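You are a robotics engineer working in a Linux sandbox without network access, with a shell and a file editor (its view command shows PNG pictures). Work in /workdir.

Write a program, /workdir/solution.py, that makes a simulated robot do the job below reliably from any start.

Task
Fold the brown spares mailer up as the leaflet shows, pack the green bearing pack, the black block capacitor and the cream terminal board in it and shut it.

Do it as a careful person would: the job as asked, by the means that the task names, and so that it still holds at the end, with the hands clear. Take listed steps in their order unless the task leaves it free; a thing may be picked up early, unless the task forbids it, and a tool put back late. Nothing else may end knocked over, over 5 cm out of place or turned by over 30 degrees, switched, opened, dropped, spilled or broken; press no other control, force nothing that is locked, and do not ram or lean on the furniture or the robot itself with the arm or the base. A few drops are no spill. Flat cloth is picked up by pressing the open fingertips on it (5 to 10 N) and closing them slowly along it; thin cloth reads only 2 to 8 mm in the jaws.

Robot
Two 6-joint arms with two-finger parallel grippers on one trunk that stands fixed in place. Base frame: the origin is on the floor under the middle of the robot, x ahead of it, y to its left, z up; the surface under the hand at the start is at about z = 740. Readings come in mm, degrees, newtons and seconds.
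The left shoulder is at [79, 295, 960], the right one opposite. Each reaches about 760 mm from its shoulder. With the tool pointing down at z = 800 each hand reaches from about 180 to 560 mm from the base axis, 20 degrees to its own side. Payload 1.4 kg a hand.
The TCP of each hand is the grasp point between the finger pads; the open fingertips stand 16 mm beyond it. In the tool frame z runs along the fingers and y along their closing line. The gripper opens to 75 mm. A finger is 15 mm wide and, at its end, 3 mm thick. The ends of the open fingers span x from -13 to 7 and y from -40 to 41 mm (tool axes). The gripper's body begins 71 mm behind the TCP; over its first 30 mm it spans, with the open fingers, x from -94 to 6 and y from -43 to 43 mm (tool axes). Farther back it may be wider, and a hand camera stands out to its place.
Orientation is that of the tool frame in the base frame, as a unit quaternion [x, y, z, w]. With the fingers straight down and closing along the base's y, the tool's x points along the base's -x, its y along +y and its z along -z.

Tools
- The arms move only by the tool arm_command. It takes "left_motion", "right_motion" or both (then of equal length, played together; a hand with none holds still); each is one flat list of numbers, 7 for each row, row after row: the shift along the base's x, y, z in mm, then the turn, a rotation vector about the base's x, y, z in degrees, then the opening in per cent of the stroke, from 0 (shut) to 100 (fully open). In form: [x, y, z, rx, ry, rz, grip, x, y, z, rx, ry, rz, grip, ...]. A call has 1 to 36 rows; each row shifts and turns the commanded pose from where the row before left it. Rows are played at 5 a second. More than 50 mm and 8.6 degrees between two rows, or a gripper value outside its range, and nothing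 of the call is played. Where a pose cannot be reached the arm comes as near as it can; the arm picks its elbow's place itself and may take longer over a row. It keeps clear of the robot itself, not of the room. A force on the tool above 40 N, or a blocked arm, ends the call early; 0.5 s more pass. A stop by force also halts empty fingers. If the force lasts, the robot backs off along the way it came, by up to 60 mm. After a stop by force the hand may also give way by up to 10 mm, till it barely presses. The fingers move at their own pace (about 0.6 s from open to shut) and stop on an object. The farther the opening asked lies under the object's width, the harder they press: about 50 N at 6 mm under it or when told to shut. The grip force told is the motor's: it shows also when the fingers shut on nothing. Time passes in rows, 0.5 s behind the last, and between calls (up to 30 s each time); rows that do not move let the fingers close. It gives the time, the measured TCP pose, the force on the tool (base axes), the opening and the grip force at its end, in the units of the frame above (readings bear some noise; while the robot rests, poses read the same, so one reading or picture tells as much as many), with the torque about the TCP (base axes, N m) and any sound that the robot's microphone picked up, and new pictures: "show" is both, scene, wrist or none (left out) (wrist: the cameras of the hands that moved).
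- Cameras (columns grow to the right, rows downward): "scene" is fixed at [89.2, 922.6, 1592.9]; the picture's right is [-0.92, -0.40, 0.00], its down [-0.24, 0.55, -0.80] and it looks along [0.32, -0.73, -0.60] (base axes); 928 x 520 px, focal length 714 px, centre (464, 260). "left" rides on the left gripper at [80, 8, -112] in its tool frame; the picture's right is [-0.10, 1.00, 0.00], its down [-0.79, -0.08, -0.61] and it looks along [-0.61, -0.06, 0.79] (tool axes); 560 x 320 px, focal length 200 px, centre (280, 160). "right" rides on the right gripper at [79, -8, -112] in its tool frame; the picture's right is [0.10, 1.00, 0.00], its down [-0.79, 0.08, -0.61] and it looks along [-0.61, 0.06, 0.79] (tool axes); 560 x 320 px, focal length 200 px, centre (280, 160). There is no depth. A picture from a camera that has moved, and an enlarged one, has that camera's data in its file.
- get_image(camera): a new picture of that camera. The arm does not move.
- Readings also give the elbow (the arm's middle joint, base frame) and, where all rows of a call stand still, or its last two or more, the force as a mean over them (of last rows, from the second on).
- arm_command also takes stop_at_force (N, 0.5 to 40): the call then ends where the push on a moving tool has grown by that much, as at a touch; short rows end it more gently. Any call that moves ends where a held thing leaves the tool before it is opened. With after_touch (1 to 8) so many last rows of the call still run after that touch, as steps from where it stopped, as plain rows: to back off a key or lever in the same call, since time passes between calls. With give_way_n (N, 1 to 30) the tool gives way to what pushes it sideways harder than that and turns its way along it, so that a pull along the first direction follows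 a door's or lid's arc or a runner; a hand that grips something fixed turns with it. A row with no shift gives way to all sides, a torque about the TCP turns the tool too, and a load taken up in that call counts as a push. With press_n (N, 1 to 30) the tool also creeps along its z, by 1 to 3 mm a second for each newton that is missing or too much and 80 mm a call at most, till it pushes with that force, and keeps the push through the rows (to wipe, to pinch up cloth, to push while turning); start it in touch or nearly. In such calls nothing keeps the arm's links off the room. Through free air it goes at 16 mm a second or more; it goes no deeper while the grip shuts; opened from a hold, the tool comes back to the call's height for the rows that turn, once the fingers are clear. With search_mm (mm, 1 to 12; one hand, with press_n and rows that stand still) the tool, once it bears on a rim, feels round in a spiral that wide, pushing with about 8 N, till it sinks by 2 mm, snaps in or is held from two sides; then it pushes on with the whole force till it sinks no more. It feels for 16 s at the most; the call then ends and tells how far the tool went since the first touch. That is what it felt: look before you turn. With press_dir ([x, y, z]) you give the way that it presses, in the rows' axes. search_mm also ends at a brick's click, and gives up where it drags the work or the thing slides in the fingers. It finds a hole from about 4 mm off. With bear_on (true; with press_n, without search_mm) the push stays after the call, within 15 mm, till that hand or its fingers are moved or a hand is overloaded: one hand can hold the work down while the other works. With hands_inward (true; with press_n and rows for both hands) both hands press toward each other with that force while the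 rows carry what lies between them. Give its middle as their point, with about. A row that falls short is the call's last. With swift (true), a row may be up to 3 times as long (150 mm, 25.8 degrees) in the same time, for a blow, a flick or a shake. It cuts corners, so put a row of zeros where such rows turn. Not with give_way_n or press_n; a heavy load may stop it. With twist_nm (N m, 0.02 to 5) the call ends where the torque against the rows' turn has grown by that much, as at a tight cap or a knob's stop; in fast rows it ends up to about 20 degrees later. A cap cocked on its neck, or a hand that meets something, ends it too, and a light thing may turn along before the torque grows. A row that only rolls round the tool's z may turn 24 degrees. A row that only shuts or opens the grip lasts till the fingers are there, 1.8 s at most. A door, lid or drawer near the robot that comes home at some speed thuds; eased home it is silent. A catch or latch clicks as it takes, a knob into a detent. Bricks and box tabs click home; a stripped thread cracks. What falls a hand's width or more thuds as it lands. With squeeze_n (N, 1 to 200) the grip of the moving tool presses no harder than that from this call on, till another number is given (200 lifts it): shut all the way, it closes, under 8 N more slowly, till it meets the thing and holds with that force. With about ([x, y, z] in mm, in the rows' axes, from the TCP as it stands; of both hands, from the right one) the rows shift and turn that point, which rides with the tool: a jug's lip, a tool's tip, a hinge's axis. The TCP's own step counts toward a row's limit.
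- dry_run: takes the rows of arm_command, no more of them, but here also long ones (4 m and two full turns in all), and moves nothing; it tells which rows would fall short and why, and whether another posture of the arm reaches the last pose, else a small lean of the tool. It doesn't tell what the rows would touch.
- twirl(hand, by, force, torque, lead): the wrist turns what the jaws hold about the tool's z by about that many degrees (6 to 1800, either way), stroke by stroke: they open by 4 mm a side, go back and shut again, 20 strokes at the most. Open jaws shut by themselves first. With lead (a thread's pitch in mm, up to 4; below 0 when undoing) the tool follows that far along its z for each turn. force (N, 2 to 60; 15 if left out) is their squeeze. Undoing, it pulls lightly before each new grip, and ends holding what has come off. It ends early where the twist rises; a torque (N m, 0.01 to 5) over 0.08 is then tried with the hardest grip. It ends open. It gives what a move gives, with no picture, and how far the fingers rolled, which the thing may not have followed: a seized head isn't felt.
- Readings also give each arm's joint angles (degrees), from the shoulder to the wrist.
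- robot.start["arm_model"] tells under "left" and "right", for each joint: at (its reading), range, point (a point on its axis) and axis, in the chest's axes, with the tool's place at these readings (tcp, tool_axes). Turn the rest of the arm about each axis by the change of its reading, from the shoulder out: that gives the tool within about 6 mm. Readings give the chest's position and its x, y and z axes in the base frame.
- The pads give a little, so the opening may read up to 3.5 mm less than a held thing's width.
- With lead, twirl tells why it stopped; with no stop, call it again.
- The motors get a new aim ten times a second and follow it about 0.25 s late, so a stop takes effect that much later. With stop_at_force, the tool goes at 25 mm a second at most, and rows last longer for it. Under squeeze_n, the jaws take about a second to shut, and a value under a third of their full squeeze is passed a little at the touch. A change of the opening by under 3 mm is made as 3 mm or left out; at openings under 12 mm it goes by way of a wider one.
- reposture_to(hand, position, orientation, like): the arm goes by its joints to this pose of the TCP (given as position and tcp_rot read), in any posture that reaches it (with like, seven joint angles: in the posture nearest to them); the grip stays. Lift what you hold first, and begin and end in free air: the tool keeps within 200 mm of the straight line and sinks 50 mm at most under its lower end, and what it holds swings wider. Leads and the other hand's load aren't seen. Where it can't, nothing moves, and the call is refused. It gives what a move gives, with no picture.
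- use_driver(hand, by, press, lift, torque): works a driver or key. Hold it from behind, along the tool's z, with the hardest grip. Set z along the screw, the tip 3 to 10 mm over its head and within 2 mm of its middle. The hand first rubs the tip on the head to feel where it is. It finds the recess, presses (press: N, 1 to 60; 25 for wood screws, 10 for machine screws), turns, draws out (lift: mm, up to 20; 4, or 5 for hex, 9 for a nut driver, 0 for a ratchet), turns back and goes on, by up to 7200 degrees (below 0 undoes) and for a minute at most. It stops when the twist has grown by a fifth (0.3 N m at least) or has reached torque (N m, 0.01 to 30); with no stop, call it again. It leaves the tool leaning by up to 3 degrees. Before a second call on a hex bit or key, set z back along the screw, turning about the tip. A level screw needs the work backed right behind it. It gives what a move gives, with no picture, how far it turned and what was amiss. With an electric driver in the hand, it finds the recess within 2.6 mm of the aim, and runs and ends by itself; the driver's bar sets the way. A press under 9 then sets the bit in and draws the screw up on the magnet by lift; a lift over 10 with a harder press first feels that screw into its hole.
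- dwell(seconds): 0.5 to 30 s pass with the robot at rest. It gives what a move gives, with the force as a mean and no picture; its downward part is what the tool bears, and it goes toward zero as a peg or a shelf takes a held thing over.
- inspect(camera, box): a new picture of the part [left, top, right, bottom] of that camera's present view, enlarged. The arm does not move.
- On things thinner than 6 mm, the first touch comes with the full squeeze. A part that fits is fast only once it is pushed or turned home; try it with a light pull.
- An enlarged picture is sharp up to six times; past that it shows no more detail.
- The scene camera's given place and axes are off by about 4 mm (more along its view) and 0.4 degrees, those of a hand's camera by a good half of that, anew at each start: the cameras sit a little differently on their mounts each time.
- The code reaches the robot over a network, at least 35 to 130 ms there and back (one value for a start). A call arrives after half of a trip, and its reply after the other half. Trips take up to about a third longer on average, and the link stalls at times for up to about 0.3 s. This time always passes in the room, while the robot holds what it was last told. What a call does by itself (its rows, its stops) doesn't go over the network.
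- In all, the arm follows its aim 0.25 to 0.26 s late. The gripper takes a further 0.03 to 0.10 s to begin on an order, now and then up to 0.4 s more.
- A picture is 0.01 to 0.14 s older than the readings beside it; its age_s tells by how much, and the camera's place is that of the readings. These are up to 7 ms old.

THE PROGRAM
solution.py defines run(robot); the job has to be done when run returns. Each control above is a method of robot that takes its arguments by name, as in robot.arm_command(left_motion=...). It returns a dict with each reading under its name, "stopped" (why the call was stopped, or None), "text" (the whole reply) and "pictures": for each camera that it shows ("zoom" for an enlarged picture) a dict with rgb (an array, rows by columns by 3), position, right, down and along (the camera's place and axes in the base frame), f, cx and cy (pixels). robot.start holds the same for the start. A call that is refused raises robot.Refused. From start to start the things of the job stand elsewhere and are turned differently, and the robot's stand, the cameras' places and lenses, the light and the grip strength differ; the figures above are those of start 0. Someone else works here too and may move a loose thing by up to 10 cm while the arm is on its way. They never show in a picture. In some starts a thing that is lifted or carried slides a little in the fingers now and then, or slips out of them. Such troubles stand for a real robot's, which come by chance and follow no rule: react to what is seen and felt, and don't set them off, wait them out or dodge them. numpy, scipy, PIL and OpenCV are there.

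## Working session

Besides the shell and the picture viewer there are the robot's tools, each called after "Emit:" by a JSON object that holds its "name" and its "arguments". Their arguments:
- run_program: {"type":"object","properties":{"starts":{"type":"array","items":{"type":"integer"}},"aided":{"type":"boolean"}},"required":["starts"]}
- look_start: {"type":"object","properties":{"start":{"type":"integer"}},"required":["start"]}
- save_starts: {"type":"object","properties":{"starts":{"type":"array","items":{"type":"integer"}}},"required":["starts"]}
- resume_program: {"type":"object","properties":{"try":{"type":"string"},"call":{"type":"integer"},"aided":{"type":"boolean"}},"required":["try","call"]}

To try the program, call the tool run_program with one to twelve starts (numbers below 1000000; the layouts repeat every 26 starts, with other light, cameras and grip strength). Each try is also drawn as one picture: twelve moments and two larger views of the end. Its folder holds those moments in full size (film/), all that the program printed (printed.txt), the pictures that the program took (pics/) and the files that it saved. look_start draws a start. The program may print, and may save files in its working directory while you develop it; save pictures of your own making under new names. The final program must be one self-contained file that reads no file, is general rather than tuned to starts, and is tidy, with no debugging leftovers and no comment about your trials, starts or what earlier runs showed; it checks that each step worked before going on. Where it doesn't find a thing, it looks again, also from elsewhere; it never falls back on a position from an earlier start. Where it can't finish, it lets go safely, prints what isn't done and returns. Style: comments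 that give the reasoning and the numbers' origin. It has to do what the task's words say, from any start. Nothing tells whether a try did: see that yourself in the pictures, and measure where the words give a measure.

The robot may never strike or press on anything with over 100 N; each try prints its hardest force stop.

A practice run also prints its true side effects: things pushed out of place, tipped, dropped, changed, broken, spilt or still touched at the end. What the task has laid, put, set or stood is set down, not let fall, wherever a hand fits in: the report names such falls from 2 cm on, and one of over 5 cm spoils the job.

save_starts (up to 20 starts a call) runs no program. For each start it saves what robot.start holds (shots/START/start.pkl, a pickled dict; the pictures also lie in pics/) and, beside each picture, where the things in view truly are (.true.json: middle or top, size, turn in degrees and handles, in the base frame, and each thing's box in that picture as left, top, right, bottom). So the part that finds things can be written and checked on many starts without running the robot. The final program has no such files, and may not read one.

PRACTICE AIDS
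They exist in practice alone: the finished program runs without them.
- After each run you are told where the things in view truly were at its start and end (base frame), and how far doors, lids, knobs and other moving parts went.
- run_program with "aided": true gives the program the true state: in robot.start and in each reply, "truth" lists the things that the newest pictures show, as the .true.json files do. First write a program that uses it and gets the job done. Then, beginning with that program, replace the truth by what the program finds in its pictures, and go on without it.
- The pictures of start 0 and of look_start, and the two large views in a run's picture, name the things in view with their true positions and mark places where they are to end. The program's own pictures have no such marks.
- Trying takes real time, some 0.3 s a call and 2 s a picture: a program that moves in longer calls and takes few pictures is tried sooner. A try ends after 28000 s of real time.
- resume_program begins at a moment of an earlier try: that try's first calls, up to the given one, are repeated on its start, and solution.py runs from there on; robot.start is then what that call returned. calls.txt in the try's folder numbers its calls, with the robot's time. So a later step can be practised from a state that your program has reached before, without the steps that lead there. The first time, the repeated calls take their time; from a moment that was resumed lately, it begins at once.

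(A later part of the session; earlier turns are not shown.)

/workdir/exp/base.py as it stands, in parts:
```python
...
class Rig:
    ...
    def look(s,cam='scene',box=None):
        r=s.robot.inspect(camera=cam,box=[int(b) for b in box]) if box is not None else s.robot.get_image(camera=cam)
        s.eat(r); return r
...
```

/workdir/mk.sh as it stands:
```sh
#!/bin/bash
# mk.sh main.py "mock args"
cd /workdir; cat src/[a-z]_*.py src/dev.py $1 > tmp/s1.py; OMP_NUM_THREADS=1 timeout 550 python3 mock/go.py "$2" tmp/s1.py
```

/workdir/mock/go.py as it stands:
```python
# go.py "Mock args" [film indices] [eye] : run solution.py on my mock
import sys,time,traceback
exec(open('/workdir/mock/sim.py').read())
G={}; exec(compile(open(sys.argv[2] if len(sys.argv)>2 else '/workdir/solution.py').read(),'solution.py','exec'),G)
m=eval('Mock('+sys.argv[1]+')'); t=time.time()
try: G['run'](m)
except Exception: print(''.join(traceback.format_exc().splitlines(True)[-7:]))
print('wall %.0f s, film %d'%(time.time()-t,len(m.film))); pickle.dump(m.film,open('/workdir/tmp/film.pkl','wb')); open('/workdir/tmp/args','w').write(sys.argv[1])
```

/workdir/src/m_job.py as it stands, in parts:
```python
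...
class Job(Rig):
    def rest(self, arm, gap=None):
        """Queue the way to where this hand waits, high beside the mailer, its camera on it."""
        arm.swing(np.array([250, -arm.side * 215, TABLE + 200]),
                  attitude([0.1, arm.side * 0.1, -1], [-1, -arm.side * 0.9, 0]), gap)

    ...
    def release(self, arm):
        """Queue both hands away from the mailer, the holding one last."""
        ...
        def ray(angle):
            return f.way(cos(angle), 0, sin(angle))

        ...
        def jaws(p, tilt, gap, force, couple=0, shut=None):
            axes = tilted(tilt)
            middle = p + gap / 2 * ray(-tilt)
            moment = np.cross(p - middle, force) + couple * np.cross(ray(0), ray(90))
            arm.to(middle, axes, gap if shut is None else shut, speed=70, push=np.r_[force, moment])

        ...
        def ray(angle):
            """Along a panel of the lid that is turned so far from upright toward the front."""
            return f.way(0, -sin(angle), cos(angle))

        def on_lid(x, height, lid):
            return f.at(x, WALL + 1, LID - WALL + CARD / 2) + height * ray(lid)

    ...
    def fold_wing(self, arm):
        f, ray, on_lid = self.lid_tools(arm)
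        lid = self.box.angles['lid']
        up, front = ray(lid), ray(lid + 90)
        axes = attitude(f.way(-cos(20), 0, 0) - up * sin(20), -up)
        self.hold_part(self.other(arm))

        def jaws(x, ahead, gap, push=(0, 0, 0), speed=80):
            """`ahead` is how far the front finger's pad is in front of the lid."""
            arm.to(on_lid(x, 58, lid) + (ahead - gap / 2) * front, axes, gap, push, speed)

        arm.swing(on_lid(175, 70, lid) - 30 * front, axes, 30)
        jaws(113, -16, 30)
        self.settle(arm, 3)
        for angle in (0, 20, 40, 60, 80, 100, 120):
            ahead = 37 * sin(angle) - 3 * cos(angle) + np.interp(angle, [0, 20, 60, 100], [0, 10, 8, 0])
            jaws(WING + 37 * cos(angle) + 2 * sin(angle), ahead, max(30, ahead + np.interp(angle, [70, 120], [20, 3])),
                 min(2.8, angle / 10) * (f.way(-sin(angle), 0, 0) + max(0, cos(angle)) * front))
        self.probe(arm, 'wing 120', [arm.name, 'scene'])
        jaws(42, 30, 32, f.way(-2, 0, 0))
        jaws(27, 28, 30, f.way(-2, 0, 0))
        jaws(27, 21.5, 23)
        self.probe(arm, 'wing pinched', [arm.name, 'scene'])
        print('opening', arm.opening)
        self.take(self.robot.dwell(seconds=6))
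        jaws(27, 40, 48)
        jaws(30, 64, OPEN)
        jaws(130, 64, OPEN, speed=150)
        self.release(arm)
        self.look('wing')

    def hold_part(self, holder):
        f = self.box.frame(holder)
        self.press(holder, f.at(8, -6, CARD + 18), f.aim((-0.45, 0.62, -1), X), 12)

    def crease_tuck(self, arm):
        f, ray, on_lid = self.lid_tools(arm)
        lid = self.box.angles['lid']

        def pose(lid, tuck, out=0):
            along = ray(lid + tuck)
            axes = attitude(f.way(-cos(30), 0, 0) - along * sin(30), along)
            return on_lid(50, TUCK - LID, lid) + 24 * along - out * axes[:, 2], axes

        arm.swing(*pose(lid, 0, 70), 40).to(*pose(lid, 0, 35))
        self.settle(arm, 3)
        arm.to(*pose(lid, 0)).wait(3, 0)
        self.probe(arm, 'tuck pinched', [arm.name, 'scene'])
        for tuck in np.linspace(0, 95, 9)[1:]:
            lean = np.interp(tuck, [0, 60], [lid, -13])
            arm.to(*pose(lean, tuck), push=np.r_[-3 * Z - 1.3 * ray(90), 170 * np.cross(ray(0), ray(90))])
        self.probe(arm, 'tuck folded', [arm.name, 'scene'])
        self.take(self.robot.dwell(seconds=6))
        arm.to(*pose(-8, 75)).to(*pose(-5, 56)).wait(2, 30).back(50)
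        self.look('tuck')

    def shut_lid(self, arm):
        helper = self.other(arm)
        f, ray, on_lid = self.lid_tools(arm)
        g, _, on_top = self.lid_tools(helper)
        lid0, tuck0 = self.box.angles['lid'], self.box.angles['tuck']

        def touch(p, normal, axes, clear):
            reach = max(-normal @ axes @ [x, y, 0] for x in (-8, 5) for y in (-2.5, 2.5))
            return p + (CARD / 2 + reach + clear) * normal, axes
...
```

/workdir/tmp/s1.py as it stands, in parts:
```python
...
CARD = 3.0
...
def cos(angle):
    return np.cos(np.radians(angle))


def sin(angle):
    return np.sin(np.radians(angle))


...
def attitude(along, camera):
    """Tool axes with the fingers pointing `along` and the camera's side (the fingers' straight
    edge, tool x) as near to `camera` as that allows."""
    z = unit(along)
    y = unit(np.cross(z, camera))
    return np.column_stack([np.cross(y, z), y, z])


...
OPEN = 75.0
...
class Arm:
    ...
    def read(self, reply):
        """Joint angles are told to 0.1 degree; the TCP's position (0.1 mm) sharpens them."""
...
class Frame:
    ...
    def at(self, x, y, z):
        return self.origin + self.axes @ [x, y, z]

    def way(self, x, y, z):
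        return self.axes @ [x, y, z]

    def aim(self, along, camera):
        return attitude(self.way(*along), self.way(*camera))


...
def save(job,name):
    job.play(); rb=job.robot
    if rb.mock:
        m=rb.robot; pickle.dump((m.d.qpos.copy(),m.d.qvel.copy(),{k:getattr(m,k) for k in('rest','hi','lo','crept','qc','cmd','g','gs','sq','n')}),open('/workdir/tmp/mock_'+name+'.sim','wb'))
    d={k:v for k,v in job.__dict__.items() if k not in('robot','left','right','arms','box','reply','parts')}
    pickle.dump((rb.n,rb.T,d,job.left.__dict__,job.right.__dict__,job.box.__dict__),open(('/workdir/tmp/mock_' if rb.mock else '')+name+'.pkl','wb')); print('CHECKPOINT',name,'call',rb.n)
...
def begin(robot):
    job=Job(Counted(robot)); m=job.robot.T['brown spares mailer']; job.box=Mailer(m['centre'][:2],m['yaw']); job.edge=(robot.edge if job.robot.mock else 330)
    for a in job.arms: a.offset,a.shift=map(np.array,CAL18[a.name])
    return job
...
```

```bash
cd /workdir && python3 - <<'E'
s=open('src/m_job.py').read()
s=s.replace("attitude(f.way(-cos(20), 0, 0) - up * sin(20), -up)","attitude(f.way(-cos(15), 0, 0) - up * sin(15), -up)").replace("on_lid(x, 58, lid)","on_lid(x, 56, lid)").replace("on_lid(175, 70, lid) - 30 * front","on_lid(160, 70, lid) - 25 * front")
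s=s.replace("f.at(8, -6, CARD + 18), f.aim((-0.45, 0.62, -1), X), 12)","f.at(6, 2, CARD + 18), f.aim((-0.45, 0.55, -1), X), 12)")
s=s.replace("""        jaws(130, 64, OPEN, speed=150)
        self.release(arm)
        self.look('wing')
""","""        jaws(130, 64, OPEN, speed=150)
        self.look('wing')
""")
s=s.replace("""        self.look('tuck')
""","""        self.look('tuck')

    def flaps(self):
        self.fold_wing(self.right)
        self.release(self.right)
        self.fold_wing(self.left); save(self, 'wings')
        self.crease_tuck(self.left)
        self.release(self.left)
        self.look('flaps'); save(self, 'flaps')
""")
s=s.replace("np.r_[-3 * Z - 1.3 * ray(90), 170","np.r_[-1 * Z - 2 * ray(90), 170")
open('src/m_job.py','w').write(s)
E
cat > t/c.py <<'E'
def run(robot):
    job=begin(robot); job.rest(job.left); job.rest(job.right); job.look(); job.flaps(); job.shut_lid(job.right)
E
./mk.sh t/c.py "blank=(408,0,-90),edge=330,rigid=True,angles={'lid':-10,'right lid wing':17},items=[('green bearing pack',(50,50,18),(406,-3,0)),('black block capacitor',(47,42,21),(406,44,0)),('cream terminal board',(56,36,23),(406,-47,0))]"
```

```text
      green bearing pack [ 3. -2. 12.] yaw 90 tilt 0
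      black block capacitor [-44.   -2.   13.5] yaw 90 tilt 0
      cream terminal board [47.  -2.  14.5] yaw 90 tilt 0
[] c1 t2 box(408,-0,-90,tilt0) BW89 FW90 LBE89 LFE90 LIW94 LOW90 LWT86 lid-10 RBE89 RFE90 RIW94 RLW17 ROW90 RWT86
[wing 120] c3 t8 box(411,7,-88,tilt0) lid-5 RLW109
      f36 hits: green bearing pack/Ltip 70, lid/Rtip 1, Rlid wing/Rtip 7
      r tip [ 69.8  47.2 118.5] miss [-1.  -0.3 -1.1] F [-3.   0.2 -0.3] read [0. 0. 0.] dq [ 0.1  0.2 -0.1 -0.   0.  -0.2]
[wing pinched] c4 t10 box(415,12,-87,tilt0) RLW150
      f41 hits: green bearing pack/Ltip 396, lid/Rtip 7, Rlid wing/Rtip 9
      r tip [ 49.5  56.3 118.6] miss [-8.6 -8.2 -2.3] F [-3.3 -0.4 -0.9] read [0. 0. 0.] dq [ 1.1  0.5  0.1  0.  -0.8  0.7]
opening 23.3
      green bearing pack [-1.  -2.1  6.4] yaw -10 tilt 4
      black block capacitor [-58.7 -17.4  13.5] yaw 90 tilt 0
      cream terminal board [59.9 -7.2 14.5] yaw 92 tilt 0
[wing] c6 t17 box(416,13,-87,tilt0) RLW87
      f49 hits: green bearing pack/Ltip 60, lid/Rtip 5, Rlid wing/Rtip 4
[wing 120] c8 t27 box(415,9,-85,tilt0) LLW120 lid-1
      f95 hits: green bearing pack/Ltip 29, green bearing pack/Rtip 386, Llid wing/Ltip 9
      l tip [ 64.6  50.6 119.1] miss [-2.5  0.  -2.4] F [-4.2  0.5 -1.1] read [0. 0. 0.] dq [ 0.4  0.2 -0.1 -0.3  0.6 -0.2]
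[wing pinched] c9 t28 box(415,9,-85,tilt0) LLW155 lid-5
      f100 hits: green bearing pack/Rtip 15, Llid wing/Ltip 6, Ltip/lid 9
      l tip [ 29.7  53.  115.2] miss [-1.6  1.6  0.8] F [-0.8  0.4 -0. ] read [0. 0. 0.] dq [ 0.2  0.1 -0.2 -0.7  0.1  0.4]
opening 23.3
      green bearing pack [9.4 0.7 6.5] yaw 57 tilt 6
      black block capacitor [-52.5 -18.   13.5] yaw 92 tilt 0
      cream terminal board [62.1 26.5 14.9] yaw 90 tilt 1
[wing] c11 t36 box(417,9,-86,tilt0) LLW91 lid-0
      f108 hits: green bearing pack/Rtip 80, Lfinger/Llid wing 1, Llid wing/Ltip 8, Ltip/lid 9
CHECKPOINT wings call 11
[tuck pinched] c13 t44 box(423,8,-85,tilt0) 
      f143 hits: green bearing pack/Rtip 56, Ltip/tuck 83
      l tip [ 52.6  57.9 192.5] miss [-2.7 -4.2  0.5] F [-0.4 -1.4 -0.5] read [0. 0. 0.] dq [ 0.4 -0.1 -0.2  1.  -0.1 -0.9]
[tuck folded] c14 t48 box(441,3,-91,tilt1) lid10 tuck74
      f161 hits: front wall/Rfinger 41, green bearing pack/Rtip 241, Ltip/lid 67, Ltip/tuck 225
      l tip [ 55.1  29.4 169.7] miss [ 5.8 -0.1 -0.2] F [ 4.7 -1.  -0.4] read [0. 0. 0.] dq [-1.  -0.2 -0.   1.  -1.3  1. ]
      green bearing pack [  2.8 -18.6  13.5] yaw 92 tilt 2
      black block capacitor [-55.  -28.9  14.6] yaw 99 tilt 2
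[tuck] c16 t56 box(444,-1,-90,tilt2) lid4 tuck40
      f174 hits: front wall/Rfinger 55, green bearing pack/Rtip 26, Ltip/lid 178, Ltip/tuck 215
[flaps] c17 t61 box(444,-1,-90,tilt0) 
      f197 hits: front wall/Rfinger 8, green bearing pack/Rtip 4
CHECKPOINT flaps call 17
[half] c19 t68 box(444,-2,-90,tilt5) lid62 tuck79
      f227 hits: Rtip/tuck 8
      r tip [ 17.8 -50.1 102.8] miss [-2.8  9.5  7.5] F [-0.6  4.7 -4. ] read [0. 0. 0.] dq [-0.3 -0.1 -0.3 -1.9  0.6  0.1]
[helper on] c20 t72 box(452,-1,-87,tilt0) lid61 tuck69
      f247 hits: Ltip/lid 1, Rtip/tuck 6
      l tip [38.6  1.6 98.6] miss [-1.5 11.7 10.3] F [-0.  -0.3 -0.3] read [0. 0. 0.] dq [-0.3 -0.5 -0.7 -2.1 -0.1  0.2]
[entered] c21 t74 box(467,3,-80,tilt0) lid77 tuck66
      f255 hits: Ltip/lid 5, Rtip/tuck 6
      r tip [ 16.1 -70.5  62.3] miss [-9.3 -4.   0.8] F [-0.7  3.5 -0.9] read [0. 0. 0.] dq [ 0.5 -0.1 -0.  -0.1 -1.9  0.2]
[left] c22 t76 box(467,3,-80,tilt0) lid79 tuck50
      f261 hits: Ltip/lid 6, Rtip/tuck 2
      l tip [ 38.2 -16.9  80.7] miss [-0.6 -1.4  1.1] F [ 0.3 -1.2 -2.8] read [0. 0. 0.] dq [ 0.  -0.   0.  -0.  -0.6 -0.2]
[shut] c23 t78 box(467,3,-80,tilt0) 
      f269 hits: Ltip/lid 16
      l tip [ 37.9 -16.7  80.3] miss [  0.3  -5.4 -16.6] F [ -3.1   0.5 -13.5] read [0. 0. 0.] dq [ 0.7  1.5  0.3  0.1  1.7 -0.8]
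      green bearing pack [  0.9 -29.4  12.1] yaw 89 tilt 0
      black block capacitor [-56.5 -31.2  13.6] yaw 90 tilt 0
      cream terminal board [ 49.8 -12.3  14.6] yaw 112 tilt 0
[released] c25 t89 box(468,3,-80,tilt0) lid47
      f287 hits: Ltip/lid 16
[later] c26 t94 box(468,3,-80,tilt0) 
wall 119 s, film 289
```

```bash
cd /workdir && ls && wc -l src/*.py && cat b.sh
```

```text
__pycache__
b.sh
exp
m.py
mk.sh
mock
pics
runs
shots
solution.py
src
start0
t
tmp
zm.py
   60 src/a_base.py
  268 src/b_arm.py
   83 src/c_mailer.py
   82 src/dev.py
  640 src/m_job.py
 1133 total
#!/bin/bash
# b.sh main.py : build a development solution.py
cd /workdir; cat src/[a-z]_*.py src/dev.py $1 > solution.py
```

```bash
cd /workdir && cat src/a_base.py src/b_arm.py
```

```text
"""Fold the spares mailer as its leaflet shows, pack the three parts and shut it.

Units are mm, degrees and newtons. The mailer's own frame has its origin on the table under the
middle of the base panel, x to the right, y toward the lid and z up.
"""
import re

import cv2
import numpy as np
from scipy.ndimage import map_coordinates
from scipy.optimize import least_squares
from scipy.spatial.transform import Rotation

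X, Y, Z = np.eye(3)
TABLE = 740.0
CARD = 3.0


class Stuck(Exception):
    """A step can't be completed."""


def unit(v):
    return np.asarray(v, float) / np.linalg.norm(v)


def cos(angle):
    return np.cos(np.radians(angle))


def sin(angle):
    return np.sin(np.radians(angle))


def wrap(angle, period=360):
    return (angle + period / 2) % period - period / 2


def turn(axis, angle):
    """Matrix of a turn about a unit axis."""
    x, y, z = axis
    cross = np.array([[0, -z, y], [z, 0, -x], [-y, x, 0]])
    return np.eye(3) + sin(angle) * cross + (1 - cos(angle)) * cross @ cross


def rotvec(matrix):
    return Rotation.from_matrix(matrix).as_rotvec(degrees=True)


def spin(vector):
    return Rotation.from_rotvec(vector, degrees=True).as_matrix()


def attitude(along, camera):
    """Tool axes with the fingers pointing `along` and the camera's side (the fingers' straight
    edge, tool x) as near to `camera` as that allows."""
    z = unit(along)
    y = unit(np.cross(z, camera))
    return np.column_stack([np.cross(y, z), y, z])


# ------------------------------------------------------------------------------------- the arms

JOINTS = [0, 1, 3, 4, 5, 6]     # the readings list a seventh joint, which is fixed
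TIP = np.array([0, 0, 16.0])    # the fingertips' middle, from the TCP
OPEN = 75.0
# Each joint is a spring toward its aim, in N m per radian, and lags by its friction, in degrees
# when it moves down or up its range. Both were identified from aims against readings.
STIFFNESS = np.array([80, 80, 80, 10, 10, 10.0])
FRICTION = np.array([[-0.3, -1.6, -0.7, -1.0, -0.75, -0.7], [0.3, 1.1, 0.8, 0.7, 0.75, 0.7]])


class OutOfReach(Stuck):
    pass


class Stopped(Stuck):
    pass


def lowest(axes):
    """How far the lowest corner of the shut fingertips lies below their middle."""
    return -min(axes[2] @ [x, y, 0] for x in (-8, 5) for y in (-2.5, 2.5))


class Arm:
    """One arm: its kinematics, its calibration and the rows that it has yet to play.

    All poses are those of the fingertips' middle. The joints are soft, so a pose is turned into
    joint angles, the lag of friction and the give under a wanted push are added to these, and the
    pose that this gives is what the robot is told.
    """

    def __init__(self, start, name):
        self.name = name
        self.side = 1 if name == "right" else -1
        model = start["arm_model"][name]
        chest = np.array([0, 0, round(start["chest position"][2], -1)])
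        self.at = np.array(model["at"])[JOINTS]
        self.low, self.high = np.array(model["range"])[JOINTS].T + [[1], [-1]]
        self.points = np.array(model["point"])[JOINTS] + chest
        self.axes = np.array([unit(model["axis"][j]) for j in JOINTS])
        self.tcp = np.array(model["tcp"]) + chest
        self.tool = Rotation.from_matrix(np.array(model["tool_axes"]).T).as_matrix()
        self.offset = np.zeros(6)       # true joint angles less their readings
        self.shift = np.zeros(3)        # true place of the arm's foot less the model's
        self.friction = FRICTION.copy()
        self.gap = OPEN
        self.read(start)
        self.restart()

    def restart(self):
        """Take the measured posture as the commanded one."""
        self.aim = self.sent = self.wanted = self.q
        self.heading = np.zeros(6)
        self.push = np.zeros(6)
        self.rows = []

    def read(self, reply):
        """Joint angles are told to 0.1 degree; the TCP's position (0.1 mm) sharpens them."""
        q = np.array(reply[self.name + "_joint angles"])[JOINTS]
        p, _, jacobian = self.chain(q)
        system = np.vstack([np.eye(6) / 0.04, np.radians(jacobian[:3]) / 0.1])
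        miss = np.r_[np.zeros(6), (reply[self.name + "_position"] - p) / 0.1]
        self.q = q + np.linalg.lstsq(system, miss, rcond=None)[0]
        self.opening = reply[self.name + "_finger_gap"]

    def chain(self, q, point=np.zeros(3)):
        """Position, axes and Jacobian of a point of the tool in the robot's own model."""
        axes, origin = np.eye(3), np.zeros(3)
        pivots, lines = [], []
        for pivot, axis, angle in zip(self.points, self.axes, q - self.at):
            pivots.append(axes @ pivot + origin)
            lines.append(axes @ axis)
            axes = axes @ turn(axis, angle)
            origin = pivots[-1] - axes @ pivot
        p = axes @ (self.tcp + self.tool @ point) + origin
        lines = np.array(lines)
        return p, axes @ self.tool, np.vstack([np.cross(lines, p - pivots).T, lines.T])

    def pose(self, q=None):
        """Where the fingertips truly are at these readings (the present ones if none)."""
        p, axes, _ = self.chain((self.q if q is None else q) + self.offset, TIP)
        return p + self.shift, axes

    def solve(self, p, axes, q=None):
        """The readings at which the fingertips truly have this pose, or None."""
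        if q is None:
            out = p - self.points[0]
            q = np.array([np.degrees(np.arctan2(out[1], out[0])), 30, 90, 45, 90, 0.0])
        weight = np.array([1, 1, 1, 200, 200, 200])
        for _ in range(30):
            here, now, jacobian = self.chain(q + self.offset, TIP)
            miss = weight * np.r_[p - self.shift - here, np.radians(rotvec(axes @ now.T))]
            if np.linalg.norm(miss) < 0.05:
                return q
            jacobian = jacobian * weight[:, None]
            step = np.degrees(np.linalg.solve(jacobian.T @ jacobian + 4 * np.eye(6),
                                              jacobian.T @ miss))
            q = np.clip(q + step * min(1, 25 / np.abs(step).max()), self.low, self.high)
        return None

    def reaches(self, p, axes, spare=4):
        """Whether the pose leaves every joint some degrees to spare for friction and pushing."""
        q = self.solve(p, axes)
        return q is not None and min((q - self.low).min(), (self.high - q).min()) > spare

    def give(self, q, push):
        """How far the aim must lead the joints for a force and moment (N mm) at the fingertips."""
        jacobian = self.chain(q + self.offset, TIP)[2]
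        return np.degrees(jacobian.T @ push / 1000 / STIFFNESS)

    def step(self, q, push):
        """Queue one posture; a joint that moves is led by its friction."""
        change = q - self.wanted
        moves = np.abs(change) > np.where(np.sign(change) == self.heading, 0, 0.15)
        self.heading = np.where(moves, np.sign(change), self.heading)
        self.wanted = np.where(moves, q, self.wanted)
        lag = np.where(self.heading > 0, self.friction[1], self.friction[0]) * (self.heading != 0)
        self.push = push
        self.command(self.wanted + lag + self.give(q, push))

    def split(self, first, last, gap):
        """The rows from one aim to the next, within a row's limits of 50 mm and 8.6 degrees."""
        (p0, axes0, _), (p1, axes1, _) = self.chain(first), self.chain(last)
        size = max(np.linalg.norm(p1 - p0) / 46, np.linalg.norm(rotvec(axes1 @ axes0.T)) / 8)
        return [(between, gap) for between in np.linspace(first, last, int(size) + 2)[1:]]

    def command(self, aim):
        aim = np.clip(aim, self.low, self.high)
        self.rows += self.split(self.aim, aim, self.gap)
        self.aim = aim

    def motion(self, count):
        """The next rows in the robot's form: shifts and turns from the last commanded pose."""
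        flat = []
        for aim, gap in self.wait(count - len(self.rows)).rows[:count]:
            (p0, axes0, _), (p1, axes1, _) = self.chain(self.sent), self.chain(aim)
            flat += [*(p1 - p0), *rotvec(axes1 @ axes0.T), np.clip(gap / OPEN, 0, 1) * 100]
            self.sent = aim
        return [float(v) for v in flat]

    def resume(self):
        """Lead from the measured posture back to the queued rows."""
        self.sent = self.q
        self.rows[:1] = self.split(self.q, *(self.rows or [(self.aim, self.gap)])[0])

    def to(self, p=None, axes=None, gap=None, push=(0, 0, 0), speed=120, by=0):
        """Queue a straight move to a pose (or `by` a shift), ending with that push."""
        p0, axes0 = self.pose(self.wanted)
        p = (p0 if p is None else p) + by
        twist = np.zeros(3) if axes is None else rotvec(axes @ axes0.T)
        push0, push = self.push, np.r_[push, 0, 0, 0][:6]
        self.gap = self.gap if gap is None else gap
        count = 1 + int(max(np.linalg.norm(p - p0) * 5 / speed, np.linalg.norm(twist) / 7,
                            np.linalg.norm((push - push0)[:3]) / 4))
        for part in np.arange(1, count + 1) / count:
            q = self.solve(p0 + (p - p0) * part, spin(twist * part) @ axes0, self.wanted)
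            if q is None:
                raise OutOfReach(f"the {self.name} hand can't reach {np.round(p)}")
            self.step(q, push0 + (push - push0) * part)
        return self

    def swing(self, p, axes, gap=None):
        """Queue a move by the joints, for free air: it never runs into a joint's limit."""
        goal = self.solve(p, axes)
        if goal is None:
            raise OutOfReach(f"the {self.name} hand can't reach {np.round(p)}")
        self.gap = self.gap if gap is None else gap
        p0, axes0 = self.pose(self.wanted)
        count = 1 + int(max(np.linalg.norm(p - p0) / 40, np.linalg.norm(rotvec(axes @ axes0.T)) / 7,
                            np.abs(goal - self.wanted).max() / 9))
        for q in np.linspace(self.wanted, goal, count + 1)[1:]:
            self.step(q, np.zeros(6))
        return self

    def back(self, distance, gap=None):
        """Queue a move back along the fingers."""
        return self.to(by=-distance * self.pose(self.wanted)[1][:, 2], gap=gap)

    def wait(self, rows=1, gap=None):
        self.gap = self.gap if gap is None else gap
        self.rows += [(self.aim, self.gap)] * rows
        return self

    def miss(self):
        return self.pose(self.wanted)[0] - self.pose()[0]

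    def learn_friction(self):
        """At the end of a move in free air a joint's lag is its friction."""
        for joint in np.flatnonzero(self.heading):
            way = self.heading[joint]
            lag = way * np.clip(way * (self.aim[joint] - self.q[joint]), 0.1, 2.8)
            self.friction[int(way > 0), joint] += 0.3 * (lag - self.friction[int(way > 0), joint])

    def correct(self):
        """Queue a nudge against what the fingertips miss. The shoulder and elbow stick most, so
        the lighter joints take the larger share; each one that moves is led by its friction."""
        give = self.give(self.wanted, self.push)
        lag = self.aim - self.q - give
        jacobian = np.radians(self.chain(self.q + self.offset, TIP)[2][:3])
        share = np.array([1, 0.25, 0.5, 1, 1, 0.3])
        shared = jacobian * share
        step = 0.5 * (self.wanted - self.q)
        step += share * np.linalg.solve(shared.T @ shared + 0.05 * np.eye(6),
                                        shared.T @ (self.miss() - jacobian @ step))
        moves = np.abs(step) * np.linalg.norm(jacobian, axis=0) > 0.35
        lead = np.where(step > 0, self.friction[1], self.friction[0])
        loaded = (np.sign(step) == np.sign(lag)) & (np.abs(lag) > 0.8 * np.abs(lead))
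        self.heading = np.where(moves, np.sign(step), self.heading)
        self.command(np.where(moves, self.q + step + np.where(loaded, lag, 0.85 * lead) + give,
                              self.aim))


class Rig:
    """Both arms, and the calls that play their queued rows."""

    def __init__(self, robot):
        self.robot = robot
        self.left, self.right = Arm(robot.start, "left"), Arm(robot.start, "right")
        self.arms = (self.left, self.right)
        self.reply = robot.start

    def other(self, arm):
        return self.left if arm is self.right else self.right

    def take(self, reply):
        self.reply = reply
        for arm in self.arms:
            arm.read(reply)
        return reply

    def meet(self):
        """Let the arm with fewer queued rows wait for the other."""
        count = max(len(arm.rows) for arm in self.arms)
        for arm in self.arms:
            arm.wait(count - len(arm.rows))

    def play(self, **options):
        """Play the queued rows of both arms together, 36 to a call.

        Card that slides between the open jaws counts as a held thing lost. Such a stop drops
        the commanded poses of both arms, so they are taken up again and the rest is played.
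        """
        while busy := [arm for arm in self.arms if arm.rows]:
            count = min(36, max(len(arm.rows) for arm in busy))
            motions = {arm.name + "_motion": arm.motion(count) for arm in busy}
            stop = self.take(self.robot.arm_command(**motions, **options))["stopped"]
            if stop and "left the tool" not in stop:
                for arm in self.arms:
                    arm.restart()
                raise Stopped(stop)
            row = re.search(r"row (\d+)", stop or "")
            for arm in self.arms:
                del arm.rows[:int(row[1]) - 1 if row else count]
                if stop:
                    arm.resume()

    def settle(self, arm, within=1.5, tries=3):
        """Play the rows and bring this hand, which is in free air, to where it is wanted."""
        self.play()
        arm.learn_friction()
        for _ in range(tries):
            if np.linalg.norm(arm.miss()) < within:
                break
            arm.correct()
            self.play()
```

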